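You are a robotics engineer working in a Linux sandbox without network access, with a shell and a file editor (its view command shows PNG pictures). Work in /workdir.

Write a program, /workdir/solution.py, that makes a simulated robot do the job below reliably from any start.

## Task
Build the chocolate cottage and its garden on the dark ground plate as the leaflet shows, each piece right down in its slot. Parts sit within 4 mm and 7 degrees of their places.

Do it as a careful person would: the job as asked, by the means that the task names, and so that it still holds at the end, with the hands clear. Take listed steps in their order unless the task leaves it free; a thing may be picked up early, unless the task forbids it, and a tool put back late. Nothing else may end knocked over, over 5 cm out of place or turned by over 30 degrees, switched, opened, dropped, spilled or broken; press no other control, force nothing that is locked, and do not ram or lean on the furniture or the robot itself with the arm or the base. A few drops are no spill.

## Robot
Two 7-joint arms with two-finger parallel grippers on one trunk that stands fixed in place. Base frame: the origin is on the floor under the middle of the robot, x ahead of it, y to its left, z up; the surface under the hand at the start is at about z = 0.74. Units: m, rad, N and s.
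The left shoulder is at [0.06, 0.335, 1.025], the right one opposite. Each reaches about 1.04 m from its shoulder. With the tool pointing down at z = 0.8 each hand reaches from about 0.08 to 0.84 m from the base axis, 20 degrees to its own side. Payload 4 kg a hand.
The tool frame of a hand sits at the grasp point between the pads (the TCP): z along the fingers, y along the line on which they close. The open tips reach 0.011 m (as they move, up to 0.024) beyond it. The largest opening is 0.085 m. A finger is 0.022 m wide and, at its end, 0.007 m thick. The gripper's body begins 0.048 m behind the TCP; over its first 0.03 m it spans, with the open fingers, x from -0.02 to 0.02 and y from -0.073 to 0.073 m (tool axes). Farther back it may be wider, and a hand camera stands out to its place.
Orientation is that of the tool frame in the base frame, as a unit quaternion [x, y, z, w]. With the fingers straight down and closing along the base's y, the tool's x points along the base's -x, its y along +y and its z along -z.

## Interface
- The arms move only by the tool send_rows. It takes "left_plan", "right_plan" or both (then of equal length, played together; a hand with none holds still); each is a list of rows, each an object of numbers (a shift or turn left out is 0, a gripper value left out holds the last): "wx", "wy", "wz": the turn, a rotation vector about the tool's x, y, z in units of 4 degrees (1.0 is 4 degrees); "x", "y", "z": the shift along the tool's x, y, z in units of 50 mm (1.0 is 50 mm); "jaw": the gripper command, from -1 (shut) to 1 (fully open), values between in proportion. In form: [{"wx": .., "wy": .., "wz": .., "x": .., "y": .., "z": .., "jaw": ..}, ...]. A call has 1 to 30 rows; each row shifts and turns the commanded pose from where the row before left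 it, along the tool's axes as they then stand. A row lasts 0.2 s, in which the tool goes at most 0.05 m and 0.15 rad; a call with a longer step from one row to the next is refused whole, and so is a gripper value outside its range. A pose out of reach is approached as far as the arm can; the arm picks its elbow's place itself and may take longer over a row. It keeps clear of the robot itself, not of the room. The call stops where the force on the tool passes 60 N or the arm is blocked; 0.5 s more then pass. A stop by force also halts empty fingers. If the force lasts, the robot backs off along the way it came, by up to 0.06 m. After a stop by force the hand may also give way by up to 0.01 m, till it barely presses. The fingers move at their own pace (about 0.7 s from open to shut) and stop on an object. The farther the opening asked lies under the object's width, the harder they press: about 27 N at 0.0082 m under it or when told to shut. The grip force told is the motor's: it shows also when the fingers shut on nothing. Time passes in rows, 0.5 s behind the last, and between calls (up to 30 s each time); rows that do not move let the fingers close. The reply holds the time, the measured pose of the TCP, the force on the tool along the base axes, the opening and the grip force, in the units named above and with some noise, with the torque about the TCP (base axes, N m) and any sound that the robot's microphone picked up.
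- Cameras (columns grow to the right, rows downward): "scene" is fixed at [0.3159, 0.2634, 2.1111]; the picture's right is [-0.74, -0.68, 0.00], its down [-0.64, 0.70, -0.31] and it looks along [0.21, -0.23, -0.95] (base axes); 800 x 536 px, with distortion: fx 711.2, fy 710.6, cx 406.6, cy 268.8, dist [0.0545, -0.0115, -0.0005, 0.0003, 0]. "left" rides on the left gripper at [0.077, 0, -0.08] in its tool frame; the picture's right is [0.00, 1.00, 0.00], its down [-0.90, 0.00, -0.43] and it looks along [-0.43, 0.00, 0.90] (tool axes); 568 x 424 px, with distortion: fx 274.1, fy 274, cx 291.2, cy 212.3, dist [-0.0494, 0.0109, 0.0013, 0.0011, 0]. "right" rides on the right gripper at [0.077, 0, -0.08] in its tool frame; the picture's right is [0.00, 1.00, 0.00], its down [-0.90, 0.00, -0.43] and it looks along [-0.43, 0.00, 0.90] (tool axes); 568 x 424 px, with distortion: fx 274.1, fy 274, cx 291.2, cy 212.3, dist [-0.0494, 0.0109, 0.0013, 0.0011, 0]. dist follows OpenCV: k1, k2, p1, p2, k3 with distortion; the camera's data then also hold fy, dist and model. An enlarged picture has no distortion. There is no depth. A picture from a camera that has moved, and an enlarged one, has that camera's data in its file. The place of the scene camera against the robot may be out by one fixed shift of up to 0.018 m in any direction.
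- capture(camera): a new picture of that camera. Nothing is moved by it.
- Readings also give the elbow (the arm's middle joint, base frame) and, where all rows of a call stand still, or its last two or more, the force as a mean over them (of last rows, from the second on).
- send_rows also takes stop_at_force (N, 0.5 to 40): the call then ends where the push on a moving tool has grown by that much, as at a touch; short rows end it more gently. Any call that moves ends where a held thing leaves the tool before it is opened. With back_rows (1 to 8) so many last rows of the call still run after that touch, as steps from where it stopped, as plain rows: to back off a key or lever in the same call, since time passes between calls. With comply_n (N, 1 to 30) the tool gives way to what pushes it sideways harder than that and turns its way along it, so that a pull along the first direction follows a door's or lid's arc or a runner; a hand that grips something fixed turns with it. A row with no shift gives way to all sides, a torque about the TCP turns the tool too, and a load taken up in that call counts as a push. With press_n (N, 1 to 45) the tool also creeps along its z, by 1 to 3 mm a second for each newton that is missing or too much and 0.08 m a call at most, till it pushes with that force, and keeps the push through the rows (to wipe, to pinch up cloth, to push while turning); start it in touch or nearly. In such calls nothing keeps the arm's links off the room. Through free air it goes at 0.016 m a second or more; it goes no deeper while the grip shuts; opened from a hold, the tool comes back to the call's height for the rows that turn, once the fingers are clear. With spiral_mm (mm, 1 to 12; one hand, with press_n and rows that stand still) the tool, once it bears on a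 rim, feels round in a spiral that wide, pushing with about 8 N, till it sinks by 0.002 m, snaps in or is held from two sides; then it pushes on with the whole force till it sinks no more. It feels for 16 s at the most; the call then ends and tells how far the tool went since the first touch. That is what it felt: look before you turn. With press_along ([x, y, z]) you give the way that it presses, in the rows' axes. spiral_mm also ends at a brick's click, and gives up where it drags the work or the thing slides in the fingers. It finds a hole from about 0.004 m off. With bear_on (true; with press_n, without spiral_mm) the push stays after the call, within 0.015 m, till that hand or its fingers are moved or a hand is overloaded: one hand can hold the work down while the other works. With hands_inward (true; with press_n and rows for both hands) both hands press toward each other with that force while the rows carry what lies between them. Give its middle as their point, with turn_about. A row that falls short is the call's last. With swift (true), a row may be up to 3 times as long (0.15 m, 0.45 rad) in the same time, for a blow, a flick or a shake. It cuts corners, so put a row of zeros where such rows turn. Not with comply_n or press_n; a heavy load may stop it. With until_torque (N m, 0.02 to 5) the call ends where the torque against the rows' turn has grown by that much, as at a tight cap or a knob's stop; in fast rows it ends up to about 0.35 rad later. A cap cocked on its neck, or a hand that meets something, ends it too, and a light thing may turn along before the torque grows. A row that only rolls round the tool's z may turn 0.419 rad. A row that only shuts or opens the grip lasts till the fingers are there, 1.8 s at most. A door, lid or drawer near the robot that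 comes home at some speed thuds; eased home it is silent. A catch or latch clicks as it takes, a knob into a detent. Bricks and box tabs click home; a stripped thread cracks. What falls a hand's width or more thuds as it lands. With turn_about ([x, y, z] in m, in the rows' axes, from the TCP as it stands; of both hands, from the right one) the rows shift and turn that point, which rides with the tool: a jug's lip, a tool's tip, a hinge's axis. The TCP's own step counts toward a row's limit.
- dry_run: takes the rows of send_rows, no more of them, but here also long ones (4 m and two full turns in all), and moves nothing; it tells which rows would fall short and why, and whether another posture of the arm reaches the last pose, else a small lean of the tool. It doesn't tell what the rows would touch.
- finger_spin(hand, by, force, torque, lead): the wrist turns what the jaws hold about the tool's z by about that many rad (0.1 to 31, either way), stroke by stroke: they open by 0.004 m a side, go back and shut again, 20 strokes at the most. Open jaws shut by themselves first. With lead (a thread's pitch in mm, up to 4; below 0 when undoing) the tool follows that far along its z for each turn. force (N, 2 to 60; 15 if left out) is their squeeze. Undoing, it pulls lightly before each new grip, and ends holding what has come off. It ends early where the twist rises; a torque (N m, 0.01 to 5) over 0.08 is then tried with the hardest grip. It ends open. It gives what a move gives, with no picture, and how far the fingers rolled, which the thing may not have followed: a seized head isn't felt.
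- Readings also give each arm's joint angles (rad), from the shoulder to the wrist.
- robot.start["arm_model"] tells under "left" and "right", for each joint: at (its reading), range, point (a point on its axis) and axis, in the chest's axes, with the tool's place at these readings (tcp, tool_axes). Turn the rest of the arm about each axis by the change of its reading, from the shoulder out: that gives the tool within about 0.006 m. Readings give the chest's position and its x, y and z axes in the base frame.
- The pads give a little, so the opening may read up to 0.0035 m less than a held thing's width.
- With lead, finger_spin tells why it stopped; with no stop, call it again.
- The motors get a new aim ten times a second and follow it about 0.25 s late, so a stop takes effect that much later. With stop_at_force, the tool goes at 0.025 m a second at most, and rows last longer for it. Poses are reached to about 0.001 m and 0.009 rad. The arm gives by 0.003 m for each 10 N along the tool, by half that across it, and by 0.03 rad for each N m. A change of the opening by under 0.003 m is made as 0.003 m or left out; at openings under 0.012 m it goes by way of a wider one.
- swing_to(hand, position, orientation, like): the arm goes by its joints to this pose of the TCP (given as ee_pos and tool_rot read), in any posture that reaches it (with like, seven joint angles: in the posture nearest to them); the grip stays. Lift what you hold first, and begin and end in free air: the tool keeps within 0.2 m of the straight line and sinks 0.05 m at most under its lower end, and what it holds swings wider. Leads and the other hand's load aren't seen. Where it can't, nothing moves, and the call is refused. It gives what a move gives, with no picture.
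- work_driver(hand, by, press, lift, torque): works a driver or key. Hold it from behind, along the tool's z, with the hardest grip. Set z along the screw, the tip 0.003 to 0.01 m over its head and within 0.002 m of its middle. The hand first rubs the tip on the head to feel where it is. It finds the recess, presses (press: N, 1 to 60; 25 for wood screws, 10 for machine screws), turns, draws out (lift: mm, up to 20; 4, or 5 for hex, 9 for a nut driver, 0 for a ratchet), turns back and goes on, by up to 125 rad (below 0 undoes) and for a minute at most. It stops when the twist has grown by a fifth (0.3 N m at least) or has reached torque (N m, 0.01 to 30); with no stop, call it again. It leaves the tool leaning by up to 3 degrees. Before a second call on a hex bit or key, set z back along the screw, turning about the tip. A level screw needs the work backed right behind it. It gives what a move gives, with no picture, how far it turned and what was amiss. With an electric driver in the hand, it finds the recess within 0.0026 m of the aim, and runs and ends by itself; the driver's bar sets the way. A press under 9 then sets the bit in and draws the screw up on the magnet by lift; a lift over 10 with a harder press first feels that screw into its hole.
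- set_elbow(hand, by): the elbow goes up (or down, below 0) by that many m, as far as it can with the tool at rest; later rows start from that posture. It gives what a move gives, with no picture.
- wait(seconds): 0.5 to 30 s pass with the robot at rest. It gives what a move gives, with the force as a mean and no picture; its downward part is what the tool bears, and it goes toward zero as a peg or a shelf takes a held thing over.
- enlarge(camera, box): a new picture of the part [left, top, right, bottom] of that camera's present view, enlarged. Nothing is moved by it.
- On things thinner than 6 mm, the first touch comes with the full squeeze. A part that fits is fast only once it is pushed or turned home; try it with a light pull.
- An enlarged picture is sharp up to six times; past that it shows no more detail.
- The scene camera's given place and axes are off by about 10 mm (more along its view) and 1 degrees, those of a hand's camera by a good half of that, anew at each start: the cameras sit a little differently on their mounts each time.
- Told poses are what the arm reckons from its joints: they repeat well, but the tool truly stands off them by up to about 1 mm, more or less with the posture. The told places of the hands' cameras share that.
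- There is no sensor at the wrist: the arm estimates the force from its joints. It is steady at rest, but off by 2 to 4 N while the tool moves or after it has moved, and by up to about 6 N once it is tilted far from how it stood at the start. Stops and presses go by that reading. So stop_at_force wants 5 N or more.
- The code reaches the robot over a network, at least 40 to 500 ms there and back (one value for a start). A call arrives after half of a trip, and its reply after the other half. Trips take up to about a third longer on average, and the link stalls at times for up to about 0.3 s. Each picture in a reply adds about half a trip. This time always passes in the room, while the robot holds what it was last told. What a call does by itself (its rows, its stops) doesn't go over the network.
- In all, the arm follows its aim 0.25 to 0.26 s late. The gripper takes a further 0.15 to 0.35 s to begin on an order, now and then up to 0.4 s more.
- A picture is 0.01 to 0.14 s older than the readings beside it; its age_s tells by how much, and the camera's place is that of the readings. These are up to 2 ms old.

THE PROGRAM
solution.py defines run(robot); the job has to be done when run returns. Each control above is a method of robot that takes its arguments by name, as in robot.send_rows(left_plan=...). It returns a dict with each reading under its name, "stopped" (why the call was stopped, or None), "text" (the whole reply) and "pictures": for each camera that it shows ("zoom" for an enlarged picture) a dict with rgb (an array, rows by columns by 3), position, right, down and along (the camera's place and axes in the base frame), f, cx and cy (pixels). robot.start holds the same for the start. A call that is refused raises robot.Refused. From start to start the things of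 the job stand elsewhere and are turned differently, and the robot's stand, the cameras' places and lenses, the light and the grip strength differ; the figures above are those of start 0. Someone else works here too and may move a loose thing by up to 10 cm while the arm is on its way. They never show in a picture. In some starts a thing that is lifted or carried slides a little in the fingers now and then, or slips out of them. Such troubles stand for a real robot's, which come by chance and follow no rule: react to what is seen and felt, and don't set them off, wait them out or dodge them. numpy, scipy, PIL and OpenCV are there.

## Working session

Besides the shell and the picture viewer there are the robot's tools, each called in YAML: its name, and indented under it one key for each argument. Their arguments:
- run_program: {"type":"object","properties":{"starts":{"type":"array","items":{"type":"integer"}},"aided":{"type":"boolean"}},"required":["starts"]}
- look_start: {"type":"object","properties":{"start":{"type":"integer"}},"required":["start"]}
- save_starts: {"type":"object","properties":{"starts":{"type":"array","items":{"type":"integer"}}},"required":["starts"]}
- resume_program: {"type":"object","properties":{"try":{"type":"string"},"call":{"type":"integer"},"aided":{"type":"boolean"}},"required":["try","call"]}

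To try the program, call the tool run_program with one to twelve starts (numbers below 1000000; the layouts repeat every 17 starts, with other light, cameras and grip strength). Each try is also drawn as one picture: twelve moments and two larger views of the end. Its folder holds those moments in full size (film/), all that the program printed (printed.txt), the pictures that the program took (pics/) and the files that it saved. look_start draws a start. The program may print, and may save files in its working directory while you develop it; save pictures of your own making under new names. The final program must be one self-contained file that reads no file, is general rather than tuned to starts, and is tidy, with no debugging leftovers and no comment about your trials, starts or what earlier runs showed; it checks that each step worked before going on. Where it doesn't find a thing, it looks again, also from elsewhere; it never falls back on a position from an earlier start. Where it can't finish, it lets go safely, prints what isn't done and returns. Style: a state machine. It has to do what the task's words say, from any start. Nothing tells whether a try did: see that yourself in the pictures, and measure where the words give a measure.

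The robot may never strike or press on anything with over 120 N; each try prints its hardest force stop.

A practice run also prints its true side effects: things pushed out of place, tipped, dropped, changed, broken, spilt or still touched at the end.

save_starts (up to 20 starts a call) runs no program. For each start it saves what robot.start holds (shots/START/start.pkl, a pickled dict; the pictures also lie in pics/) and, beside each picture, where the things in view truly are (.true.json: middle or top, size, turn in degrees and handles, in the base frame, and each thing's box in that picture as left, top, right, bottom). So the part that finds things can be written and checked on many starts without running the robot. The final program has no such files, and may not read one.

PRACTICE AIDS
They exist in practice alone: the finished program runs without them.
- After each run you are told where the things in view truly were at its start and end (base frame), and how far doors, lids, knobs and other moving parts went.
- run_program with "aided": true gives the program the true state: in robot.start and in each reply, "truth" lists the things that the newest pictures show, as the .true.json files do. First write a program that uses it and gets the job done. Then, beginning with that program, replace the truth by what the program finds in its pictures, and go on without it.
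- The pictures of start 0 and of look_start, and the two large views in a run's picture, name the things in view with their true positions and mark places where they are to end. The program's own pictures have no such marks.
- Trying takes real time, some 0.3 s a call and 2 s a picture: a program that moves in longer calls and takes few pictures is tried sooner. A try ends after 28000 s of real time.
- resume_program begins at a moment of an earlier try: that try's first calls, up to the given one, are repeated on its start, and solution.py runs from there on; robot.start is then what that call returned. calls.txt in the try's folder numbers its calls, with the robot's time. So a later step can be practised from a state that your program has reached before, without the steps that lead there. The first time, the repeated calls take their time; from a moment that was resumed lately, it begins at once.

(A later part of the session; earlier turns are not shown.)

```bash
cd /workdir; cat src/i_job.py
```

```text
# ---------------------------------------------------------------- the job

GATE = 2.5 * MM                 # a piece is lined up this far over a gap that it has to enter
IN_LINE = 0.6 * MM
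PUSHES = ((7, 1.3 * MM), (12, 2.5 * MM))        # force, and how near to its goal it has to bring the piece
NUDGES = np.array([(0, 0), (0, 0), (0, 0), (0, 1), (0, -1), (1, 0), (-1, 0), (1, 1), (-1, -1), (1, -1), (-1, 1)]) * 0.8 * MM
TRIES = 30      # so often it may choose anew or recover without getting further; a vain search or plan counts sixfold


class State(Enum):
    SURVEY = auto()
    CHOOSE = auto()
    LOCATE = auto()
    PICK = auto()
    PUSH = auto()
    HAND_OVER = auto()
    SET_DOWN = auto()
    CARRY = auto()
    ALIGN = auto()
    INSERT = auto()
    RELEASE = auto()
    CHECK = auto()
    INSPECT = auto()
    RECOVER = auto()
    GIVE_UP = auto()
    DONE = auto()


class Job:
    """The state machine: each state is the method of its name, and gives the next state."""

    def __init__(self, robot):
        self.cell, self.steps = Cell(robot), leaflet_steps()
        self.state, self.failed, self.tries, self.fewest = State.SURVEY, None, 0, len(self.steps)
        self.step, self.plan, self.stage, self.pecks = self.steps[0], None, 0, 0

    def run(self):
        while self.state is not State.DONE:
            self.tries += self.state in (State.CHOOSE, State.RECOVER)
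            self.tries += 5 * (self.state is State.RECOVER and self.failed in (State.SURVEY, State.CHOOSE))
            self.state = self.state if self.tries <= TRIES else State.GIVE_UP
            try:
                self.state = getattr(self, self.state.name.lower())()
            except Setback as setback:
                print(f"Setback in {self.state.name}: {setback}")
                self.state, self.failed = State.RECOVER, self.state

    def seated(self, step):
        """The piece that sits in the step's seat, if there is one."""
        seat = self.cell.plate.pose @ step.seat
        pieces = [thing for thing in self.cell.family(self.cell.plate) if thing.kind is step.kind]
        return next((piece for piece in pieces if step.kind.sits_at(piece.pose, seat)), None)

    @property
    def todo(self):
        return [step for step in self.steps if not self.seated(step)]

    @property
    def seat(self):
        """Where the piece of this step is let go."""
        return raised(self.cell.plate.pose @ self.step.seat, self.step.let_go * MM)

    @property
    def narrows(self):
        """The heights of the gaps that the piece has yet to enter."""
        return [height * MM for height in self.step.narrows[self.stage:]]

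    @property
    def onward(self):
        """The state in which the plan goes on with the piece in a hand."""
        return State.HAND_OVER if self.plan.meeting else State.SET_DOWN if self.plan.relayed else State.CARRY

    # ------------------------------------------------------------ finding and choosing

    def survey(self):
        cell = self.cell
        if cell.doubt == MOUNT_DOUBT:
            cell.search([cell.plate])
            cell.calibrate()
        cell.search([thing for thing in cell.missing if thing not in cell.strays])
        for piece in [thing for thing in cell.missing if thing in cell.strays]:
            cell.hunt(piece)
        return State.CHOOSE

    def choose(self):
        cell, todo = self.cell, self.todo
        if cell.missing:
            return State.SURVEY
        if not todo:
            return State.INSPECT
        held, placed = [arm.load for arm in cell.arms.values() if arm.load], [self.seated(step) for step in self.steps]
        self.step = next((step for step in todo if held and step.kind is held[0].kind), todo[0])
        spare = sorted((t for t in cell.things if t.kind is self.step.kind and t not in placed), key=lambda t: t.middle[0])
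        pieces, self.plan = held or [thing for thing in spare if thing in cell.strays] or spare, None
        for least in LEAST_ROOMS:
            for piece in pieces:
                if price(self.plan) > GOOD_COST:
                    self.plan = cheapest([self.plan, Planner(cell, piece, self.seat, least).plan()])
            if price(self.plan) < GUESS_COST:
                break
        for least in () if held else LEAST_ROOMS[:2]:
            self.plan = self.plan or Pusher(cell, pieces[0], self.seat, least).plan(np.random.default_rng(self.tries))
        if not self.plan:
            raise Setback(f"no grip takes the {self.step.name} to its place")
        return State.LOCATE if self.plan.pick else self.onward

    def locate(self):
        """Looks at the piece from right above its grip."""
        cell, piece, arm, way = self.cell, self.plan.piece, self.plan.picker, self.plan.pick
        tool, root = way.tool(piece.kind, piece.pose), piece.chain[0]
        hover = raised(tool @ shift(-0.045 * Z), way.rise)
        if arm.model.spare_reach(hover) < 0.012:
            hover = raised(tool @ shift(-way.back * Z), way.rise)
        arm.set_jaws(FULL_OPENING)
        if not cell.router(arm).arms_are_apart(way.posture, [tool, raised(tool, way.rise), hover]):
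            cell.park(cell.other(arm))
        cell.travel(arm, hover, way.posture)
        view = cell.look(arm, halo(piece.shape, piece.pose, 0.02 if root is piece else 0.05))
        if cell.register([view], root, 4) < (0.5 if root in cell.strays else SURE):
            cell.lose(root)
            raise Setback(f"the {root.kind.name} is not where it was")
        if root is not piece and agreement([view], [piece])[0] < 0.65 and not cell.recheck(piece, piece.pose, [view]):
            raise Setback(f"the {piece.kind.name} is not where it was")
        distance, angle = gap(tool, way.tool(piece.kind, piece.pose))
        if gap(arm.tool, hover)[0] > 5 * MM or distance > 8 * MM or angle > 6 * DEG:
            return State.CHOOSE
        return State.PICK if self.plan.pushed is None else State.PUSH

    # ------------------------------------------------------------ taking

    def approach(self, opening):
        """Brings the hand down to the piece, with a last look at it on the way."""
        piece, arm, way = self.plan.piece, self.plan.picker, self.plan.pick
        tool = way.tool(piece.kind, piece.pose)
        off = tool @ shift(-way.back * Z)
        arm.set_jaws(opening)
        arm.go(raised(off, way.rise))
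        arm.way_out = way.back, tool[2, 3] + way.rise
        arm.go(raised(off, 0.04 * (not way.back)), pace=4 * MM, stop_at_force=10)
        view = self.cell.look(arm, halo(piece.shape, piece.pose, 0.02))
        fit([view], [view.station], self.cell.family(piece.chain[0]))
        share, count = agreement([view], [piece])
        if share < 0.35 and count > 15:
            self.cell.lose(piece.chain[0])
            raise Setback(f"the {piece.kind.name} is no longer where it was")
        arm.go(raised(off, 0.012 * (not way.back)), tool, pace=4 * MM, stop_at_force=10)
        arm.settle(tool)

    def pick(self):
        self.approach(self.plan.pick.width + 2 * PICK_GAP)
        self.plan.picker.grip(self.plan.piece, self.plan.pick)
        self.plan.picker.withdraw()
        return self.onward

    def push(self):
        """Pushes a piece that cannot be gripped as it lies; it has then to be found anew."""
        plan, piece, arm = self.plan, self.plan.piece, self.plan.picker
        stroke = (plan.place.part - plan.pick.part)[:3, 3]
        self.approach(0)
        piece.put(plan.pushed)
        self.cell.lose(piece, astray=True)
        arm.way_out = plan.place.back, arm.way_out[1]
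        arm.follow(line(arm.tool, shift(stroke) @ arm.tool, 3 * MM), stop_at_force=8)
        arm.go(shift(-PUSH_GAP * unit(stroke)) @ arm.tool)
        arm.withdraw()
        return State.CHOOSE

    def hand_over(self):
        cell, plan = self.cell, self.plan
        piece, giver, taker, way, meet = plan.piece, plan.picker, plan.placer, plan.place, plan.meeting
        taker.set_jaws(FULL_OPENING)
        cell.travel(giver, meet.part @ meet.grips[giver.hand], meet.postures[giver.hand][-1])
        offered = piece.kind.nearest(piece.pose, meet.part)
        piece.put(offered, giver.station)
        giver.note_grip()
        if not cell.reach(taker, offered @ way.grip @ shift(-PASS_BACK * Z), meet.postures[taker.hand][0], 3 * MM):
            raise Setback("the hands find no way to meet")
        views = [cell.look(arm, halo(piece.shape, piece.pose, 0.02)) for arm in (giver, taker)]
        self.find_in_hand(giver, views, [view.station for view in views], [])
        tool = taker.told(piece.pose @ way.grip)
        distance, angle = gap(offered @ way.grip, piece.pose @ way.grip)
        grips, widths = {giver.hand: inv(piece.local), taker.hand: way.grip}, {giver.hand: giver.width, taker.hand: way.width}
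        if distance > 0.02 or angle > 10 * DEG or not hands_fit(piece.kind, grips, widths, least=MM):
            return State.CHOOSE
        taker.set_jaws(way.width + 2 * PICK_GAP)
        taker.go(tool @ shift(-0.045 * Z))
        taker.way_out = PASS_BACK, 0
        taker.go(tool, pace=4 * MM, stop_at_force=10)
        taker.settle(tool)
        giver.ease()
        taker.grip(piece, way, shared=True)
        taker.way_out, giver.way_out = None, taker.way_out
        giver.let_go(PICK_GAP)
        taker.tighten()
        giver.withdraw()
        plan.picker, plan.pick, plan.meeting = taker, None, None
        return State.CARRY

    @staticmethod
    def find_in_hand(arm, views, frames, others):
        """Finds the held piece's pose in the hand, together with the frames that place the other things."""
        piece = arm.load
        slid = refind(views, piece, arm.slips) > arm.slips[0][0]
        fit(views, frames + [piece], others + [piece], searches=0)
        share, count = agreement(views, [piece])
        if share < 0.25 and count > 20:
            raise Setback(f"the {piece.kind.name} is not seen in the hand")
        seen = share > 0.75 and count > 20
        if seen or slid:
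            arm.slips = SLIPS[not seen:]
            arm.note_grip()

    # ------------------------------------------------------------ placing

    def can_leave(self, part, gap_):
        """Whether the hand, holding the piece as it now does, can leave it at this pose."""
        arm, way = self.plan.placer, self.plan.place
        tool, things = part @ inv(arm.load.local), self.cell.things + [self.cell.table]
        distance, angle = gap(tool, part @ way.grip)
        room = clearance(hand_at(way.width + 2 * gap_).skin, tool, things, 2 * MM)[0]
        return room > -0.5 * MM and arm.model.spare_reach(tool) > 0.004 and distance < 0.025 and angle < 15 * DEG

    def set_down(self):
        """Leaves the piece on the table, to be gripped anew."""
        cell, piece, arm, way = self.cell, self.plan.piece, self.plan.placer, self.plan.place
        cell.travel(arm, raised(way.part @ way.grip, way.rise), way.posture)
        self.find_in_hand(arm, [cell.look(arm, halo(piece.shape, piece.pose, 0.02))], [], [])
        if not self.can_leave(way.part, PICK_GAP):
            return State.CHOOSE
        arm.way_out = way.back, (way.part @ way.grip)[2, 3] + way.rise
        arm.set_down(way.part @ inv(piece.local))
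        piece.put(way.part)
        cell.strays.add(piece)
        arm.withdraw()
        return State.CHOOSE

    def carry(self):
        cell, piece, arm, way = self.cell, self.plan.piece, self.plan.placer, self.plan.place
        part = piece.kind.nearest(self.seat, way.part)
        tool = part @ inv(piece.local)
        cell.travel(arm, raised(tool, way.rise), way.posture)
        self.stage, self.pecks = 0, 0
        cell.other(arm).set_jaws(FULL_OPENING)
        path = [tool, raised(tool, way.rise / 2), raised(tool @ shift(-way.back * Z), way.rise)]
        cell.watch(arm, raised(part, self.narrows[-1] + GATE), path)
        arm.way_out = way.back, arm.tool[2, 3]
        self.measure(wide=True)
        return State.ALIGN

    def measure(self, wide=False):
        """Finds the plate and the held piece with both cameras."""
        cell, piece, arm = self.cell, self.plan.piece, self.plan.placer
        around = np.vstack([halo(piece.shape, piece.pose, 0.015), halo(piece.shape, self.seat, 0.04)])
        views = [cell.look(each, around) for each in (arm, cell.other(arm))]
        cell.find_plate(views, 4 if wide else 1.5)
        self.find_in_hand(arm, views, [cell.plate] + [view.station for view in views], cell.family(cell.plate))

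    def offset(self):
        """The seat that the held piece is meant for, its height over it, and how far its lower edge strays from it."""
        piece, seats = self.plan.piece, self.step.slants[self.stage:] + (self.step.seat,)
        seat = piece.kind.nearest(self.cell.plate.pose @ seats[0], piece.pose)
        if piece.kind.turns == ROUND:
            seat = pose(aimed(Z, piece.pose[:3, 0]), seat[:3, 3])
        seat = shift(np.r_[NUDGES[self.pecks], 0] @ self.cell.plate.pose[:3, :3].T) @ seat
        errors = piece.corners - apply(seat, piece.shape.corners)
        heights = apply(seat, piece.shape.corners)[:, 2] - seat[2, 3]
        stray = np.linalg.norm(errors[:, :2], axis=1) / (1 + np.maximum(heights - self.narrows[0], 0) / 0.03)
        return seat, errors[:, 2].mean(), stray.max()

    def align(self):
        """Lines the piece up over the next gap."""
        piece, arm, gate = self.plan.piece, self.plan.placer, self.narrows[0] + GATE
        for attempt in range(6):
            if not self.can_leave(piece.kind.nearest(self.seat, self.plan.place.part), RELEASE_GAP):
                arm.withdraw()
                return State.CHOOSE
            seat, height, stray = self.offset()
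            if abs(height - gate) < 1.5 * MM and stray < (IN_LINE + 0.15 * MM * attempt) * self.step.leeway:
                return State.INSERT
            level = blend(piece.pose, raised(seat, height), 1 if stray > 2 * MM else 0.7)
            target = arm.told(raised(level, gate - height) @ inv(piece.local))
            if height > gate + 6 * MM:
                arm.go(raised(target, height - gate), pace=5 * MM)
                arm.go(target, pace=4 * MM, stop_at_force=10)
                arm.settle(target)
            else:
                arm.go(*[raised(arm.tool, gate - height)] * bool(height < gate - MM), target, pace=3 * MM)
            self.measure()
        raise Setback(f"the {self.step.name} does not come in line")

    def insert(self):
        """Lowers the piece through the gap; where it stands on the rim, it is lined up anew."""
        arm, narrow = self.plan.placer, self.narrows[0]
        goal = self.narrows[1] + GATE if len(self.narrows) > 1 else self.step.let_go * MM
        for force, home in PUSHES:
            drop = self.offset()[1] - (goal or -1.5 * MM)
            arm.follow(line(arm.tool, raised(arm.tool, -drop), 2 * MM), stop_at_force=force)
            self.measure()
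            _, height, stray = self.offset()
            if height < goal + home:
                self.stage, self.pecks = self.stage + 1, 0
                return State.ALIGN if self.narrows else State.RELEASE
            if height > narrow - 2.5 * MM or stray > 1.5 * MM * self.step.leeway:
                break
        self.pecks += 1
        if self.pecks == len(NUDGES):
            raise Setback(f"the {self.step.name} does not go in")
        return State.ALIGN

    def release(self):
        piece, arm = self.plan.piece, self.plan.placer
        piece.put(raised(piece.pose, -self.step.let_go * MM), self.cell.plate)
        arm.let_go(RELEASE_GAP)
        arm.withdraw()
        return State.CHECK

    def check(self):
        """Makes sure of the piece just placed, and of the earlier ones that show beside it."""
        cell, piece, arm = self.cell, self.plan.piece, self.plan.placer
        arm.set_jaws(FULL_OPENING)
        views = [cell.look(each, halo(piece.shape, piece.pose, 0.04)) for each in (arm, cell.other(arm))]
        cell.register(views, cell.plate, 2, without=piece)
        if not cell.recheck(piece, cell.plate.pose @ self.step.seat, views):
            raise Setback(f"the {self.step.name} is not in its place")
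        print(f"The {self.step.name} is in its place.")
        cell.strays.discard(piece)
        cell.review(views, [thing for thing in cell.family(cell.plate) if thing is not piece])
        if len(self.todo) < self.fewest:
            self.tries, self.fewest = 0, len(self.todo)
        for each in cell.arms.values():
            each.model.shunned.clear()
        return State.CHOOSE

    # ------------------------------------------------------------ ending

    def inspect(self):
        """Looks the finished work over from four sides, and takes the hands away."""
        cell, views = self.cell, []
        for arm in cell.arms.values():
            for azimuth in (5, 80):
                if cell.face(arm, cell.plate.middle + 0.04 * Z, 0.28, 38, azimuth):
                    views.append(cell.look(arm, np.vstack([thing.corners for thing in cell.family(cell.plate)])))
            cell.park(arm)
        cell.find_plate(views, 4)
        for step in self.steps:
            piece = self.seated(step)
            if not (piece and cell.recheck(piece, cell.plate.pose @ step.seat, views)):
                raise Setback(f"the {step.name} is not in its place")
        for arm in cell.arms.values():
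            cell.park(arm)
        print("The cottage and its garden are built.")
        return State.DONE

    def recover(self):
        """Notes what was lost, or else which postures did not serve, and takes the hands out of narrow places."""
        cell = self.cell
        for arm in cell.arms.values():
            arm.slips = SLIPS[1:]
            if arm.load and not arm.holds():
                cell.lose(arm.load, astray=True)
                arm.load = None
        for arm, posture in () if cell.missing else self.postures_tried():
            arm.model.shunned.append(posture)
        if self.failed in (State.PICK, State.PUSH) and self.plan.piece in cell.things:
            cell.lose(self.plan.piece, astray=True)
        for arm in cell.arms.values():
            arm.withdraw()
            if arm.load and self.failed is State.CHOOSE:
                cell.lay_down(arm)
        return State.CHOOSE

    def postures_tried(self):
        plan = self.plan
        if self.failed in (State.LOCATE, State.PICK, State.PUSH):
            return [(plan.picker, plan.pick.posture)]
        if self.failed is State.HAND_OVER and plan.meeting:
            return [(self.cell.arms[hand], track[0]) for hand, track in plan.meeting.postures.items()]
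        if self.failed in (State.SET_DOWN, State.CARRY, State.ALIGN, State.INSERT):
            watcher = self.cell.other(plan.placer)
            return [(plan.placer, plan.place.posture), (watcher, watcher.joints)]
        return []

    def give_up(self):
        """Lays down what the hands hold, and takes them away."""
        for arm in self.cell.arms.values():
            try:
                arm.withdraw()
                if arm.load and arm.holds():
                    self.cell.lay_down(arm)
                self.cell.park(arm)
            except Setback as setback:
                print(f"The {arm.hand} hand stays where it is: {setback}")
        print("Not done: " + (", ".join(step.name for step in self.todo) or "the last look at the finished work"))
        return State.DONE


def run(robot):
    Job(robot).run()
```

```bash
cd /workdir; cat src/e_rig.py; sed -n 70,115p src/b_parts.py
```

```text
# ---------------------------------------------------------------- the robot

# Doubts about a held piece's known place, in the tool's axes: once it was seen there, as gripped, and after slides.
SLIPS = [(0, (0.3, 0.2, 0.3, 0.25, 0.3, 0.25), 0), (0.07, (1.3, 0.6, 1.3, 0.6, 1.3, 0.6), 0), (0.14, (3, 0.8, 3, 1, 5, 1), 0),
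         *((0.21, (8, 1, 8, 2, 14, 2), degrees) for degrees in (0, 25, -25, 50, -50))]
FAINT_GRIP, GENTLE_GRIP = 0.35, 1.1     # N: a soft piece is felt at all, and is held well enough
LIGHT_GRIP, FIRM_GRIP, HARD_GRIP = 4.5, 13, 27      # N: enough for a thin piece, for a thick one, and too much for two hands
THIN = 10 * MM                          # on thinner things the jaws press either lightly or with all their force
LIGHT_SQUEEZE = 1.5 * MM                # for a light grip they are sent so far under the width
JAW_STEP = 3.3 * MM                     # by less than this they cannot be tightened


class Setback(Exception):
    """A step did not work out."""


class Refusal(Setback):
    """The robot refused a call."""


def camera_pose(picture):
    axes = np.c_[picture["right"], picture["down"], picture["along"]]
    return pose(Rotation.from_matrix(axes).as_matrix(), picture["position"])


class Rig:
    """The robot with its latest readings."""

    def __init__(self, robot):
        self.robot, self.reading = robot, robot.start

    def call(self, control, **arguments):
        try:
            reply = getattr(self.robot, control)(**arguments)
        except self.robot.Refused as refusal:
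            raise Refusal(f"{control} was refused: {refusal}")
        if "left_ee_pos" in reply:
            self.reading = reply
        return reply


class Arm:
    """One arm with its hand, its camera and what it holds."""

    def __init__(self, rig, hand):
        self.rig, self.hand, self.side = rig, hand, SIDE[hand]
        self.model = Kinematics(hand, rig.reading)
        first = rig.reading["pictures"][hand]
        self.lens = first["f"], np.array([first["cx"], first["cy"]]), np.array(first["rgb"].shape[1::-1])
        self.nominal = inv(pose(self.model.tool[:3, :3], self.read("ee_pos"))) @ camera_pose(first)
        self.mount, self.station = Frame(self.nominal), Frame(self.tool)
        self.load, self.width, self.slips, self.asked = None, 0, SLIPS, FULL_OPENING
        self.way_out = None

    def read(self, name):
        return np.array(self.rig.reading[f"{self.hand}_{name}"], float)

    @property
    def tool(self):
        return pose(Rotation.from_quat(self.read("tool_rot")).as_matrix(), self.read("ee_pos"))

    @property
    def opening(self):
        return float(self.read("opening"))

    @property
    def joints(self):
        return self.read("joint angles")

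    @property
    def body(self):
        """The hand, the limbs and the load as things."""
        return [Thing(hand_at(self.opening), self.tool)] + self.model.limbs(self.joints) + [self.load] * bool(self.load)

    @property
    def outline(self):
        """Points of the hand and its load, in the tool's frame."""
        hand = hand_at(self.opening)
        load = [apply(self.load.local, self.load.shape.skin[::2])] if self.load else []
        return np.vstack([hand.corners, hand.skin[::4]] + load)

    @property
    def envelope(self):
        """The outline, with the load also as it may come to hang."""
        return np.vstack([self.outline] + ([sway(self.load.shape, self.load.local, self.width)] if self.load else []))

    def forearm_at(self, tool):
        """About where the forearm and the wrist would be with the tool at a pose near this one."""
        return [Thing(limb.shape, tool @ inv(self.tool) @ limb.pose) for limb in self.model.limbs(self.joints)[1:]]

    def stand_at(self, tool):
        self.station = Frame(tool)
        if self.load:
            self.load.parent = self.station

    def told(self, tool):
        """The pose to ask for, so that the tool comes to this one as the last fit has it."""
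        return self.tool @ inv(self.station.local) @ tool

    def move(self, control, **arguments):
        """Gives the reason if the robot stopped short."""
        stopped = self.rig.call(control, **arguments)["stopped"]
        self.stand_at(self.tool)
        if self.load and not self.load.kind.soft and not self.holds():
            raise Setback(f"the {self.load.kind.name} slipped out of the {self.hand} hand")
        return stopped

    def follow(self, poses, **options):
        rows = []
        for A, B in zip([self.tool] + poses, poses):
            step = untwist(inv(A) @ B) / np.repeat([0.05, 4 * DEG], 3)
            rows.append(dict(zip(("x", "y", "z", "wx", "wy", "wz"), map(float, step))))
        for first in range(0, len(rows), 30):
            stopped = self.move("send_rows", **{self.hand + "_plan": rows[first:first + 30]}, **options)
            if stopped:
                return stopped
        return None

    def go(self, *targets, pace=0.03, **options):
        """Goes straight through the targets, where nothing should be in the way."""
        legs = [line(A, B, pace) for A, B in zip((self.tool,) + targets, targets) if not np.allclose(A, B)]
        stopped = self.follow(sum(legs, []), **options)
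        if stopped:
            raise Setback(f"the {self.hand} arm was stopped: {stopped}")

    def settle(self, target, within=0.7 * MM, tries=2):
        for _ in range(tries):
            distance, angle = gap(self.tool, target)
            if distance > within or angle > 0.6 * DEG:
                self.go(blend(self.tool, target, 0.8), pace=4 * MM)

    def withdraw(self):
        """Leaves a narrow place by its way out: an empty hand steps back by so much, then it rises to such a height."""
        if self.way_out:
            back, top = self.way_out
            self.way_out = 0, top
            off = self.tool @ shift(-Z * (0 if self.load else back))
            rise = max(top - off[2, 3], 0)
            self.go(off, raised(off, min(rise, 0.02)), pace=6 * MM)
            if rise > 0.02:
                self.go(raised(off, rise))
            self.way_out = None

    def swing(self, target, posture):
        stopped = self.move("swing_to", hand=self.hand, position=target[:3, 3].tolist(), like=posture.tolist(),
                            orientation=Rotation.from_matrix(target[:3, :3]).as_quat().tolist())
        if stopped:
            raise Setback(f"the {self.hand} arm was stopped: {stopped}")

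    def set_jaws(self, opening):
        opening = float(np.clip(opening, 0, FULL_OPENING))
        if opening != self.asked:
            self.asked = opening
            self.move("send_rows", **{self.hand + "_plan": [{"jaw": 2 * opening / FULL_OPENING - 1}]})

    def pressure(self):
        """The grip force, as the mean of a few readings."""
        return np.mean([self.rig.call("wait", seconds=0.5)[f"{self.hand}_gripper_force"] for _ in range(3)])

    def holds(self):
        return self.opening > 2 * MM and (self.read("gripper_force") > 2 or self.pressure() > FAINT_GRIP)

    def pinch(self, kind, width, shared):
        """Shuts the jaws on a piece; gently if it could be marked, or while the other hand holds it too."""
        if kind.soft:
            for count, squeeze in enumerate(kind.squeezes):
                if count:
                    self.set_jaws(width + 2 * RELEASE_GAP)
                self.set_jaws(width - squeeze * MM)
                if self.pressure() > GENTLE_GRIP:
                    break
        elif width < THIN and not (shared or kind.yielding):
            self.set_jaws(0)
        else:
            self.set_jaws(width - (LIGHT_SQUEEZE if width < THIN else 4 * MM))
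            if self.pressure() < (LIGHT_GRIP if width < THIN or kind.yielding else FIRM_GRIP):
                self.set_jaws(self.asked - JAW_STEP)

    def tighten(self):
        if self.width < THIN and not self.load.kind.yielding and self.pressure() < FIRM_GRIP:
            self.set_jaws(self.width - LIGHT_SQUEEZE - JAW_STEP)

    def ease(self):
        """Lessens the hardest grip to about a third."""
        if not self.asked and self.pressure() > HARD_GRIP:
            self.set_jaws(self.width - 2.5 * MM)

    def grip(self, piece, way, shared=False):
        self.pinch(piece.kind, way.width, shared)
        if not self.holds() or self.opening > way.width + 2.5 * MM:
            found = self.opening
            self.set_jaws(way.width + 2 * PICK_GAP)
            raise Setback(f"the jaws closed to {found / MM:.1f} mm on the {piece.kind.name}")
        piece.put(self.station.pose @ inv(way.grip), self.station)
        self.load, self.width, self.slips = piece, way.width, SLIPS[1:]
        self.note_grip()

    def note_grip(self):
        """Takes the load's present place as the one from which it may slide, and turn about the pads."""
        self.load.free(np.zeros(6), inv(self.load.local) @ pad_middle(self.width))

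    def let_go(self, gap_):
        self.load = None
        self.set_jaws(self.width + 2 * gap_)

    def set_down(self, tool):
        """Lowers the load till it touches, about at this pose of the tool, and lets it go."""
        piece = self.load
        self.go(raised(tool, self.tool[2, 3] - tool[2, 3]))
        self.follow(line(self.tool, raised(tool, 0.012), 4 * MM) + line(raised(tool, 0.012), raised(
            tool, -3 * MM * (not piece.kind.soft)), 2 * MM), stop_at_force=6)
        piece.put(piece.pose)
        self.let_go(PICK_GAP)

    def sight(self, tool, things, zoom=1):
        """What the camera would see with the tool at this pose."""
        return Sight(*(zoom * v for v in self.lens), Frame(tool), self.mount, things)

    def view(self, things, around=None):
        """A new picture; given points, it is enlarged as far as it still shows them."""
        sight = self.sight(self.tool, things)
        pixels = np.clip(sight.project(around)[0], 0, sight.size) if around is not None else np.array([(0, 0), sight.size])
        half = sight.size / 2 * max(0.18, (np.ptp(pixels, axis=0) / sight.size).max())
        if half[0] > 0.43 * sight.size[0]:
            picture = self.rig.call("capture", camera=self.hand)["pictures"][self.hand]
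        else:
            middle = np.clip((pixels.min(0) + pixels.max(0)) / 2, half, sight.size - half)
            box_ = np.r_[middle - half, middle + half].round().tolist()
            picture = self.rig.call("enlarge", camera=self.hand, box=box_)["pictures"]["zoom"]
        self.stand_at(camera_pose(picture) @ inv(self.nominal))
        return View(picture, self.station, self.mount, things)
    pickets = [[(x - 4.6, 20), (x + 4.6, 20), (x + 4.6, 30.5), (x, 37), (x - 4.6, 30.5)] for x in 9.2 * np.arange(-2, 3)]
    joints = [paint(rectangle(x - 0.5, x + 0.5, 10, 30), 3, "milk") for x in 9.2 * np.arange(-1.5, 2)]
    return Shape([foot(23, 3, 20, "cream")] + planks(pickets, 3, "cream") + joints)


def roof_shape():
    """It lies on its ribs; x points to the iced edge."""
    ribs = [Solid([(x + dx, side * y, z) for dx in (-2.7, 2.7) for side in (1, -1) for y, z in ((40.5, 10), (37, 0))], "dark")
            for x in (-13, 8)]
    return Shape([box((-28.7, 26), (-57.5, 57.5), (10, 17), "dark"), box((26, 29), (-58, 58), (10, 17.5), "cream")] + ribs)


def slot_box(x, y, width, depth, heights, play=0.25):
    return box((x - width / 2 - play, x + width / 2 + play), (y - depth / 2 - play, y + depth / 2 + play), heights, "slot", paint=True)


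def plate_shape():
    mouths = [slot_box(*slot, (PLATE_TOP - 1, PLATE_TOP + 0.02)) for slot in PLATE_SLOTS]
    return Shape([box((-132, 132), (-102, 102), (0, 5), "gold", exact=False),
                  box((-120, 120), (-90, 90), (5, PLATE_TOP - 3), "dark", exact=False),
                  box((-120, 120), (-90, 90), (PLATE_TOP - 3, PLATE_TOP), "dark")] + mouths,
                 [slot_box(*slot, (SLOT_FLOOR, 30), 1) for slot in PLATE_SLOTS])


def rack_shape(half_x, half_y, stock):
    feet = [np.ptp(kind.shape.corners[kind.shape.corners[:, 2] < 4 * MM], axis=0) / MM for kind, _, _ in stock]
    return Shape([box((-half_x, half_x), (-half_y, half_y), (0, 12), "blue")],
                 [slot_box(x, y, *size[:2], (RACK_FLOOR, 30), 1.5) for (_, x, y), size in zip(stock, feet)])


@dataclass(eq=False)
class Kind:
    """A kind of thing. A pinch is (axis, width, span along x or y, span along z) of two faces that jaws can take."""
    name: str
    shape: Shape
    pinches: tuple = ()
    turns: int = 2                  # it looks the same after 1 / turns of a turn about z
    squeezes: tuple = ()            # a soft thing is felt for in steps: the jaws are sent so many mm under its width
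    rests: tuple = (90,)            # turns about x in which it rests safely on the table, the usual one first
    alike_upside_down: bool = False
    yielding: bool = False          # a hard grip would flatten it

    @property
    def soft(self):
        return bool(self.squeezes)
```

```bash
cd /workdir; ls runs/027_start51 | head -30; ls runs/027_start51/pics | tail -30; cat lg.py; python3 lg.py 027_start51 48 64 | cut -c1-220 | head -150
```

```text
calls.txt
film
film.png
log.txt
pics
printed.txt
replies.pkl
s040.pkl
s041.pkl
s042.pkl
s043.pkl
s044.pkl
s045.pkl
s046.pkl
s047.pkl
s048.pkl
s049.pkl
s050.pkl
s051.pkl
s052.pkl
s053.pkl
s054.pkl
s055.pkl
s056.pkl
s057.pkl
s058.pkl
s059.pkl
s060.pkl
s061.pkl
s062.pkl
470_zoom.json
470_zoom.png
472_right.json
472_right.png
473_zoom.json
473_zoom.png
475_right.json
475_right.png
476_zoom.json
476_zoom.png
478_right.json
478_right.png
479_zoom.json
479_zoom.png
481_right.json
481_right.png
482_zoom.json
482_zoom.png
484_right.json
484_right.png
485_zoom.json
485_zoom.png
487_right.json
487_right.png
488_zoom.json
488_zoom.png
490_right.json
490_right.png
491_zoom.json
491_zoom.png
"""lg.py RUN from to [regex to drop]: raw log lines of these states"""
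import sys,re,glob
run=glob.glob(f'/workdir/runs/{sys.argv[1]}')[0]; a,b=int(sys.argv[2]),int(sys.argv[3]); drop=sys.argv[4] if len(sys.argv)>4 else 'agree'; n=0
for l in open(run+'/log.txt'):
    m=re.match(r'== (\d+)',l); n=int(m[1]) if m else n
    if a<=n<=b and not re.search(drop,l): print(re.sub(r'\s+',' ',l.replace('send_ ','').replace('the force on the tool changed by as much as was asked; the commanded pose now lies',''))[:230])
== 48 HAND_OVER [left wall] call 354 t 928 cpu 125 
 355 l n2 [541.3 111.2 876. ] F [ 0. 1. -1.] open 62.5 13.9 t 929 
 356 swing l n0 [601.4 104. 876.4] F [-2. 1. -1.] open 62.5 14.1 t 933 dq 0.04 
 357 swing l n0 [631.1 94.9 894.3] F [-1. 0. -0.] open 62.5 13.9 t 936 dq 0.01 
 358 swing l n0 [632.8 80.5 895. ] F [-0. 0. 0.] open 62.5 14.5 t 938 dq 0.02 
 359 swing l n0 [615.1 60.9 868.2] F [ 0. -1. -0.] open 62.5 14.4 t 942 dq 0.01 
 360 l n2 [615.1 60.4 829.6] F [-1. -1. -1.] open 62.5 14.5 t 943 
 361 swing r n0 [600.4 -30.8 923.4] F [-3. 1. 0.] open 85.3 0.1 t 948 dq 0.01 
 362 r n1 [599.6 -30.4 898.3] F [-1. 1. 2.] open 85.3 0.0 t 950 
 365 r n1 jaw [599.2 -30.7 897.8] F [-1. 1. 1.] open 19.5 0.0 t 952 
 366 r n1 [609.8 -12.8 884.9] F [-4. -0. 1.] open 19.5 0.0 t 952 
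 367 r n12 [626.6 17.6 857.2] F [-2. -1. 1.] open 19.5 0.1 t 956 
 368 r n1 [626. 18.5 857.7] F [-2. -1. -0.] open 19.5 0.0 t 956 
 369 r n1 jaw [626.1 18. 857.3] F [-2. -1. 0.] open 8.0 25.3 t 958 
 373 l n1 jaw [614.9 60.8 830.1] F [-1. -0. -0.] open 75.2 0.1 t 963 
 377 l n12 [590.8 109.9 872.8] F [ 0. -0. -2.] open 75.2 0.1 t 969 
== 49 CARRY [left wall] call 377 t 969 cpu 126 
 378 r n1 [626.5 17.6 877.4] F [-1. -0. -0.] open 8.0 24.9 t 970 
 379 swing r n0 [636.2 21.3 900.6] F [-2. 2. 1.] open 8.0 24.9 t 973 dq 0.02 
 380 swing r n0 [660.1 14.6 903.5] F [-2. 3. 1.] open 8.0 24.6 t 976 dq 0.03 
 381 swing r n0 [692. -5.6 936.7] F [-2. 0. -1.] open 8.0 25.4 t 978 dq 0.01 
 382 swing r n0 [737.5 -42.2 937. ] F [ 1. -1. -1.] open 8.0 25.0 t 981 dq 0.06 
 383 l n1 jaw [591. 109.5 872.7] F [ 1. -0. -2.] open 85.3 0.1 t 982 
 384 l n3 [544.3 129.7 916.3] F [ 1. 1. -2.] open 85.3 0.1 t 984 
 385 l n1 [544.6 129. 916.2] F [ 1. 1. -2.] open 85.3 0.1 t 985 
 386 swing l n0 [723.9 107.7 918.3] F [ 0. 1. -0.] open 85.3 0.1 t 996 dq 0.06 
 MEASURE h 121.3 stray 3.96 off [ -7.45 -0.44 121. -0.31 -3.56 -0.5 ] inhand [ 0.71 0.68 0.17 0.18 -0.22 0.27] plate [723.56 -70. -95.4 ] 
== 50 ALIGN [left wall] call 388 t 996 cpu 127 
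 389 r n1 [733.5 -42.4 936.5] F [-1. -1. -0.] open 8.0 25.1 t 998 
 390 r n14 [732.4 -43.1 880.7] F [-1. -1. 0.] open 8.0 24.8 t 1002 
 391 r n1 [732.9 -42.1 882.1] F [-0. -2. 0.] open 8.0 24.4 t 1003 
 MEASURE h 67.1 stray 1.11 off [-4.03 -1.11 67.01 -0.38 0.04 0. ] inhand [ 0.54 0.65 0.52 0.25 -0.32 0.27] plate [723.63 -70.12 -95.43] 
 394 r n1 [732.7 -42. 881.4] F [-1. -1. 1.] open 8.0 24.4 t 1005 
 MEASURE h 66.6 stray 1.15 off [-2.94 -0.2 66.56 -0.05 -0.29 0.03] inhand [ 0.64 0.67 0.38 0.27 -0.28 0.26] plate [723.73 -70. -95.42] 
 397 r n1 [734. -41.8 882.4] F [-1. -2. -1.] open 8.0 25.0 t 1008 
 MEASURE h 67.4 stray 0.41 off [-4.34 -0.18 67.25 0.21 0.17 0.03] inhand [ 0.71 0.71 0.39 0.31 -0.26 0.28] plate [723.81 -70.07 -95.41] 
== 51 INSERT [left wall] call 399 t 1008 cpu 131 
 400 r n3 [734.4 -41.2 878.8] F [-1. -0. 4.] open 8.0 24.6 t 1011 
 MEASURE h 64.2 stray 1.92 off [-5.47 -1.08 64.05 -0.03 0.63 0.14] inhand [ 0.75 0.69 0.36 0.35 -0.25 0.29] plate [723.66 -69.98 -95.4 ] 
== 52 ALIGN [left wall] call 402 t 1011 cpu 132 
 403 r n2 [733.1 -42.7 878.9] F [ 1. -2. 3.] open 8.0 25.1 t 1013 
 MEASURE h 64.3 stray 1.02 off [-3.62 0.49 64.22 -0.24 -0.06 -0.38] inhand [ 0.7 0.72 0.32 0.38 -0.25 0.28] plate [723.44 -69.96 -95.41] 
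 406 r n2 [733.5 -42. 880.9] F [ 0. -1. 1.] open 8.0 24.6 t 1016 
 MEASURE h 66.4 stray 0.51 off [-3.63 0.13 66.32 0.19 -0.38 0.21] inhand [ 0.76 0.7 0.27 0.39 -0.23 0.26] plate [723.67 -69.98 -95.41] 
== 53 INSERT [left wall] call 408 t 1016 cpu 134 
 409 r n3 [733.5 -41.9 877.6] F [0. 0. 2.] open 8.0 24.8 t 1018 
 MEASURE h 63.1 stray 0.45 off [-3.54 0.11 62.95 0.14 -0.11 0.33] inhand [ 0.75 0.68 0.31 0.37 -0.24 0.26] plate [723.62 -69.92 -95.42] 
== 54 ALIGN [left wall] call 411 t 1018 cpu 135 
 412 r n3 [733.2 -42.5 880.5] F [-0. -1. -0.] open 8.0 24.8 t 1021 
 MEASURE h 65.8 stray 0.86 off [-3.39 0.46 65.71 0.17 -0.33 0.2 ] inhand [ 0.77 0.68 0.25 0.42 -0.22 0.26] plate [723.8 -69.97 -95.4 ] 
 415 r n2 [734.2 -42.5 881.1] F [ 0. -0. -0.] open 8.0 25.2 t 1024 
 MEASURE h 66.8 stray 0.84 off [-4.58 0.16 66.59 -0.22 -0.07 -0.29] inhand [ 0.81 0.68 0.24 0.43 -0.21 0.26] plate [723.83 -70.05 -95.41] 
== 55 INSERT [left wall] call 417 t 1024 cpu 137 
 418 r n3 [734. -41.6 876.9] F [ 1. -1. 2.] open 8.0 24.8 t 1027 
 MEASURE h 62.4 stray 1.04 off [-4.35 -0.71 62.21 -0.26 0.01 -0.28] inhand [ 0.79 0.7 0.24 0.4 -0.25 0.3 ] plate [723.64 -70.07 -95.41] 
== 56 ALIGN [left wall] call 420 t 1027 cpu 138 
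 421 r n2 [730.6 -42.8 875. ] F [ 0. -1. -0.] open 8.0 25.1 t 1030 
 MEASURE h 61.1 stray 1.13 off [-4.41 0.88 60.96 0.24 0.16 0.04] inhand [ 0.89 0.68 0.21 0.43 -0.2 0.3 ] plate [723.4 -70.15 -95.43] 
 424 r n1 [730. -41.7 875.5] F [ 1. -2. -0.] open 8.0 24.6 t 1032 
 MEASURE h 61.1 stray 0.21 off [-3.71 0.17 61.03 0.27 0.15 0.05] inhand [ 0.99 0.7 0.22 0.41 -0.19 0.3 ] plate [723.31 -70.15 -95.41] 
== 57 INSERT [left wall] call 426 t 1032 cpu 141 
 427 r n3 [730.2 -41.5 869.9] F [ 0. -1. 1.] open 8.0 24.9 t 1035 
 MEASURE h 55.3 stray 0.32 off [-3.45 0. 55.2 0.31 0.09 0.06] inhand [ 1.02 0.69 0.29 0.36 -0.23 0.3 ] plate [723.29 -70.18 -95.43] 
== 58 ALIGN [left wall] call 429 t 1035 cpu 142 
 430 r n2 [734.2 -42.5 870.7] F [-1. -2. 1.] open 8.0 25.1 t 1037 
 MEASURE h 55.3 stray 1.14 off [ 1.12 0.19 55.26 -0.27 -0.17 -0.03] inhand [ 0.95 0.72 0.21 0.32 -0.18 0.32] plate [723.35 -70.19 -95.43] 
 433 r n1 [735.3 -42.1 871.4] F [-2. -1. -1.] open 8.0 24.9 t 1040 
 MEASURE h 55.8 stray 0.44 off [ 0.12 -0.4 55.76 -0.22 -0.13 -0.05] inhand [ 0.9 0.73 0.28 0.31 -0.18 0.34] plate [723.53 -70.2 -95.43] 
== 59 INSERT [left wall] call 435 t 1040 cpu 144 
 436 r n23 [735.6 -42.7 826.2] F [-1. -2. 2.] open 8.0 24.8 t 1046 
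 MEASURE h 10.9 stray 0.46 off [-0.29 -0.08 10.89 -0.13 -0.19 -0.05] inhand [ 0.95 0.67 0.11 0.22 -0.2 0.3 ] plate [723.42 -70.18 -95.43] 
== 60 ALIGN [left wall] call 438 t 1046 cpu 145 
== 61 INSERT [left wall] call 438 t 1046 cpu 145 
 439 r n7 [735.5 -42.9 815.3] F [-0. -1. 3.] open 8.0 24.9 t 1050 
 MEASURE h -0.1 stray 0.15 off [-0.13 -0.04 -0.12 -0.19 -0.05 -0.08] inhand [ 0.89 0.63 0.14 0.25 -0.23 0.33] plate [723.33 -70.24 -95.44] 
== 62 RELEASE [left wall] call 441 t 1050 cpu 148 
 442 r n1 jaw [735.4 -42.9 813.2] F [ 0. -4. -1.] open 14.7 0.0 t 1055 
 443 r n4 [735.7 -42.9 834.2] F [ 1. -1. 2.] open 14.7 0.0 t 1056 
 444 r n4 [734.7 -41.8 936. ] F [-0. -2. 0.] open 14.7 0.1 t 1058 
== 63 CHECK [chimney] call 444 t 1058 cpu 148 
```

```bash
cd /workdir; cat dev_log.py; cat sm.py
```

```text
# ---- development trailer: logs, state pickles
import pickle, time, io, base64, traceback, os
np.set_printoptions(precision=2, suppress=True, linewidth=200)
HOUSE_RACK, GARDEN_RACK = RACKS
_KINDS = {k.name: k for k in list(globals().values()) if isinstance(k, Kind)}
_SHAPES = {**{k.name: k.shape for k in _KINDS.values()}, "table": TABLE}
_STEPS = leaflet_steps()
_D = dict(calls=0, pics=0, states=0, replies=[], robot=None, out=None, t=0.0, save=True)
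STOP_AT, RESUME = None, None


def log(*a):
    line_ = " ".join(str(v) for v in a)
    if _D["out"]:
        _D["out"].write(line_ + "\n"); _D["out"].flush()
    else:
        print(line_)


class _Pk(pickle.Pickler):
    def persistent_id(self, o):
        if isinstance(o, Kind): return ("kind", o.name)
        if isinstance(o, Step): return ("step", o.name)
        if isinstance(o, State): return ("state", o.name)
        if isinstance(o, Shape): return ("shape", [n for n, s in _SHAPES.items() if s is o][0])
        if isinstance(o, type) and o.__name__ in globals() and globals()[o.__name__] is o and o.__module__ == Job.__module__: return ("class", o.__name__)
        if o is _D["robot"]: return ("robot", 0)
        if isinstance(o, np.ndarray) and o.ndim == 3 and o.size > 100000: return ("none", 0)


class _Un(pickle.Unpickler):
    def persistent_load(self, p):
        k, n = p
        return dict(kind=lambda: _KINDS[n], shape=lambda: _SHAPES[n], robot=lambda: _D["robot"], none=lambda: None, state=lambda: State[n],
                    step=lambda: [s for s in _STEPS if s.name == n][0], **{"class": lambda: globals()[n]})[k]()


def _dumps(o):
    f = io.BytesIO(); _Pk(f).dump(o); return f.getvalue()


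def _loads(b):
    return _Un(io.BytesIO(b)).load()


_call = Rig.call
def _logged_call(self, control, **a):
    try:
        r = _call(self, control, **a)
    except Refusal as e:
        log("   REFUSED", str(e)[:230]); _D["replies"].append((control, str(e))); raise
    _D["calls"] += 1
    slim = {k: v for k, v in r.items() if k != "pictures"}
    slim["pictures"] = {c: {**{k: v for k, v in p.items() if k != "rgb"}, "index": _D["pics"]} for c, p in r.get("pictures", {}).items()}
    _D["pics"] += len(slim["pictures"]); _D["replies"].append((control, slim)); _D["t"] = r.get("time_s", _D["t"])
    if "truth" in r and r["truth"]: _D["truth"] = r["truth"]
    if control in ("send_rows", "swing_to"):
        h = a.get("hand") or ("left" if "left_plan" in a else "right"); rows = a.get(h + "_plan", [])
        snd = [l for l in r["text"].splitlines() if "sound" in l.lower() or "heard" in l.lower()]
        log(f"   {_D['calls']} {control[:5]} {h[0]} n{len(rows)}", "jaw" if rows and "jaw" in rows[0] else "", np.array(r[h + "_ee_pos"]) * 1000, "F", np.round(r[h + "_force"]), "open", round(r[h + "_opening"] * 1000, 1),
            r[h + "_gripper_force"], "t", round(_D["t"]), ("STOP " + str(r["stopped"])[:150]) if r["stopped"] else "", *snd,
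            ("dq %.2f" % np.abs(np.array(r[h + "_joint angles"]) - a["like"]).max()) if "like" in a else "")
    return r
Rig.call = _logged_call

_agreement = agreement
def agreement(views, traced, plain=True):
    r = _agreement(views, traced, plain)
    if not plain: return r
    if not (_D.get("quiet") and r[0] > 0.7): log(f"      agree {traced[0].kind.name} {r[0]:.2f} n{r[1]} pic{_D['pics']}", *[np.round(v.station.change / np.repeat([MM, DEG], 3), 1) for v in views if len(traced) > 1 or not traced[0].kind.pinches])
    if "hook" in _D: _D["hook"](views, traced, r)
    return r

_measure = Job.measure
def _logged_measure(self, wide=False):
    _measure(self, wide)
    seat, h, stray = self.offset(); p = self.plan.piece; u = np.repeat([MM, DEG], 3)
    log(f"    MEASURE h {h / MM:.1f} stray {stray / MM:.2f} off", untwist(inv(seat) @ p.pose) / u, "inhand", untwist(p.local @ self.plan.place.grip) / u, "plate", untwist(self.cell.plate.pose)[[0, 1, 5]] / u[[0, 1, 5]])
Job.measure = _logged_measure


def _pose_text(t):
    T = t.pose
    return f"{t.kind.name} {np.round(t.middle * 1000, 1)} yaw {np.degrees(np.arctan2(T[1, 0], T[0, 0])):.1f} tilt {np.degrees(np.arccos(np.clip(T[2, 2], -1, 1))):.1f}"


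def _wrap(state):
    name = state.name.lower(); method = getattr(Job, name)
    def wrapped(self):
        _D["states"] += 1; n = _D["states"]; t0 = time.process_time()
        if _D["save"]:
            open(f"s{n:03d}.pkl", "wb").write(_dumps((self, {k: _D[k] for k in ("calls", "pics", "states")}, len(_D["replies"]))))
        log(f"== {n} {state.name} [{self.todo[0].name if self.todo else ''}] call {_D['calls']} t {_D['t']:.0f} cpu {t0:.0f}")
        if STOP_AT and STOP_AT(self): return State.DONE
        try:
            nxt = method(self)
        except Setback as e:
            log("  SETBACK", e); raise
        finally:
            if _D["save"]: pickle.dump(_D["replies"], open("replies.pkl", "wb"))
        if state is State.SURVEY:
            for t in self.cell.things:
                if t.parent is None or t in self.cell.strays: log("   ", _pose_text(t))
            log("    level", self.cell.level, *[untwist(inv(a.nominal) @ a.mount.local) / np.repeat([MM, DEG], 3) for a in self.cell.arms.values()])
        if state is State.CHOOSE and nxt in (State.LOCATE, State.CARRY, State.HAND_OVER, State.SET_DOWN):
            p = self.plan; d = lambda w: "-" if w is None else "w%.0f tilt %.0f back %.0f rise %.0f" % (w.width / MM, np.degrees(np.arccos(-(w.part @ w.grip)[2, 2])), w.back / MM, w.rise / MM)
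            log(f"    PLAN {p.cost:.1f} {p.picker.hand} {d(p.pick)} -> {p.placer.hand} {d(p.place)} {'PUSH %s ' % np.round((p.place.part - p.pick.part)[:2, 3] * 1000) if p.pushed is not None else ''}{'RELAY %s' % np.round(p.place.part[:2, 3] * 1000) if p.relayed else ''}{'MEET %s' % np.round(p.meeting.part[:3, 3] * 1000) if p.meeting else ''} cpu {time.process_time() - t0:.1f}")
        if state in (State.LOCATE, State.CHECK):
            p = self.plan.piece; log("    AT", _pose_text(p))
            if state is State.CHECK:
                st = self.step
                log("    SEAT", st.name, untwist(inv(p.kind.nearest(self.cell.plate.pose @ st.seat, p.pose)) @ p.pose) / np.repeat([MM, DEG], 3))
            for t in _D.get("truth", []):
                if np.linalg.norm(np.array(t["centre"]) - p.middle) < 0.012: log("    TRUE", t["name"], np.array(t["centre"]) * 1000, t["yaw"], t["tilt"])
        return nxt
    setattr(Job, name, wrapped)
for _s in State:
    if _s is not State.DONE: _wrap(_s)


def run(robot):
    _D["robot"], _D["out"] = robot, open("log.txt", "w")
    if RESUME:
        job, d, _ = _loads(base64.b64decode(RESUME)); _D.update(calls=d["calls"], states=d["states"] - 1)
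        if "left_ee_pos" in robot.start: job.cell.rig.reading = robot.start
    else:
        job = Job(robot); job.steps = _STEPS; job.step = _STEPS[0]
    _D['job'] = job
    try:
        job.run()
    except Exception:
        log(traceback.format_exc()); print(traceback.format_exc()[-900:])
    print("END t", _D["t"], "calls", _D["calls"], "pics", _D["pics"], "cpu", round(time.process_time()))
"""sm.py RUN [from_state] [to_state]: compact log summary"""
import sys,re,glob
for run in sorted(glob.glob(f'/workdir/runs/{sys.argv[1]}')):
    a=int(sys.argv[2]) if len(sys.argv)>2 else 0; b=int(sys.argv[3]) if len(sys.argv)>3 else 9999
    print('#',run.split('/')[-1]); n=0; cur=''; ag=[]
    def flush():
        global cur
        if cur: print(cur)
        cur=''
    for l in open(run+'/log.txt'):
        l=l.rstrip(); m=re.match(r'== (\d+) (\w+) \[(.*)\] call (\d+) t (\d+)',l)
        if m: n=int(m[1])
        if not a<=n<=b: continue
        if m:
            if m[2]=='CHOOSE': flush(); cur=f'{n} {m[3]} t{m[5]}:'
            elif m[2] in('ALIGN','INSERT'): cur+=' '+m[2][0]
            elif m[2] in('RECOVER','SURVEY','INSPECT','GIVE_UP','SET_DOWN','PUSH'): cur+=f' {n}{m[2]}'
        elif 'PLAN' in l: cur+=' '+re.sub(r'ight|eft|tilt |back |rise |cpu ','',l.strip()[5:])+' |'
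        elif 'MEASURE' in l: m=re.search(r'h (\S+) stray (\S+)',l); cur+=f' {float(m[1]):.0f}/{float(m[2]):.1f}'
        elif 'SEAT' in l: cur+=' SEAT'+re.sub(r'\s+',' ',l[l.index('['):])
        elif 'SETBACK' in l or 'REFUSED' in l: cur+=f' !!{n} '+l.strip()[:110]
        elif 'INJECT' in l: cur+=' INJ'
        elif 'STOP' in l: cur+='*'
        elif 'Error' in l: cur+=' '+l
    flush()
```

```bash
cd /workdir; cat mont.py; ls runs/027_start51/film; cat runs/027_start51/printed.txt | tail -30; python3 sm.py '026_start51' 0 45 | cut -c1-400
```

```text
import sys, cv2, numpy as np
def mont(ims, cols, out, scale=1.0, labels=None):
    ims=[cv2.imread(i) if isinstance(i,str) else i for i in ims]
    h=max(i.shape[0] for i in ims); w=max(i.shape[1] for i in ims)
    rows=(len(ims)+cols-1)//cols
    M=np.zeros((rows*h,cols*w,3),np.uint8)
    for k,i in enumerate(ims):
        r,c=divmod(k,cols); M[r*h:r*h+i.shape[0],c*w:c*w+i.shape[1]]=i
        if labels: cv2.putText(M,str(labels[k]),(c*w+5,r*h+22),0,0.7,(0,255,255),2)
    if scale!=1: M=cv2.resize(M,None,fx=scale,fy=scale,interpolation=cv2.INTER_AREA if scale<1 else cv2.INTER_CUBIC)
    cv2.imwrite(out,M)
if __name__=="__main__":
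    mont(sys.argv[4:],int(sys.argv[2]),sys.argv[1],float(sys.argv[3]),[a.split('/')[-1][:12] for a in sys.argv[4:]])
00_0s.png
01_29s.png
02_95s.png
03_133s.png
04_164s.png
05_231s.png
06_300s.png
07_417s.png
08_540s.png
09_688s.png
10_970s.png
11_1058s.png
Setback in LOCATE: the side wall is not where it was
END t 1057.6 calls 444 pics 69 cpu 148
# 026_start51
 1SURVEY !!1 REFUSED swing_to was refused: it found no way there; nothing moved
2 back gable t99: 4.7 l w8 30 0 131 -> r w8 60 0 40 MEET [665. -32. 824.] 12.4 | 38/7.0 A 11/0.3 I 0/0.2 SEAT[-0.03 -0.21 -0.25 -0.08 0.03 0.32]
11 front gable t198: 1.9 l w8 45 0 131 -> l w8 45 0 116  1.1 | 117/2.3 A 11/0.6 I -0/0.4 SEAT[-0.18 0.06 -0.19 -0.05 0.01 0.2 ]
19 right wall t271: 2.1 l w8 30 0 83 -> l w8 30 0 116  4.7 | 120/5.0 A 66/0.8 68/0.7 I 61/0.8 A 61/0.6 I 55/0.1 A 55/1.1 56/1.0 55/1.2 56/0.8 I 10/0.6 A 11/0.6 I 0/0.2 SEAT[ 0.1 -0.01 -0.07 -0.11 0.07 0.1 ]
33 left wall t378: 1.3 l w8 30 0 72 -> l w8 30 0 116  2.5 |* !!36 SETBACK the side wall slipped out of the left hand 37RECOVER
38 left wall t422: 39SURVEY
40 left wall t521: !!40 SETBACK no grip takes the left wall to its place 41RECOVER
42 left wall t521: !!42 SETBACK no grip takes the left wall to its place 43RECOVER
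```

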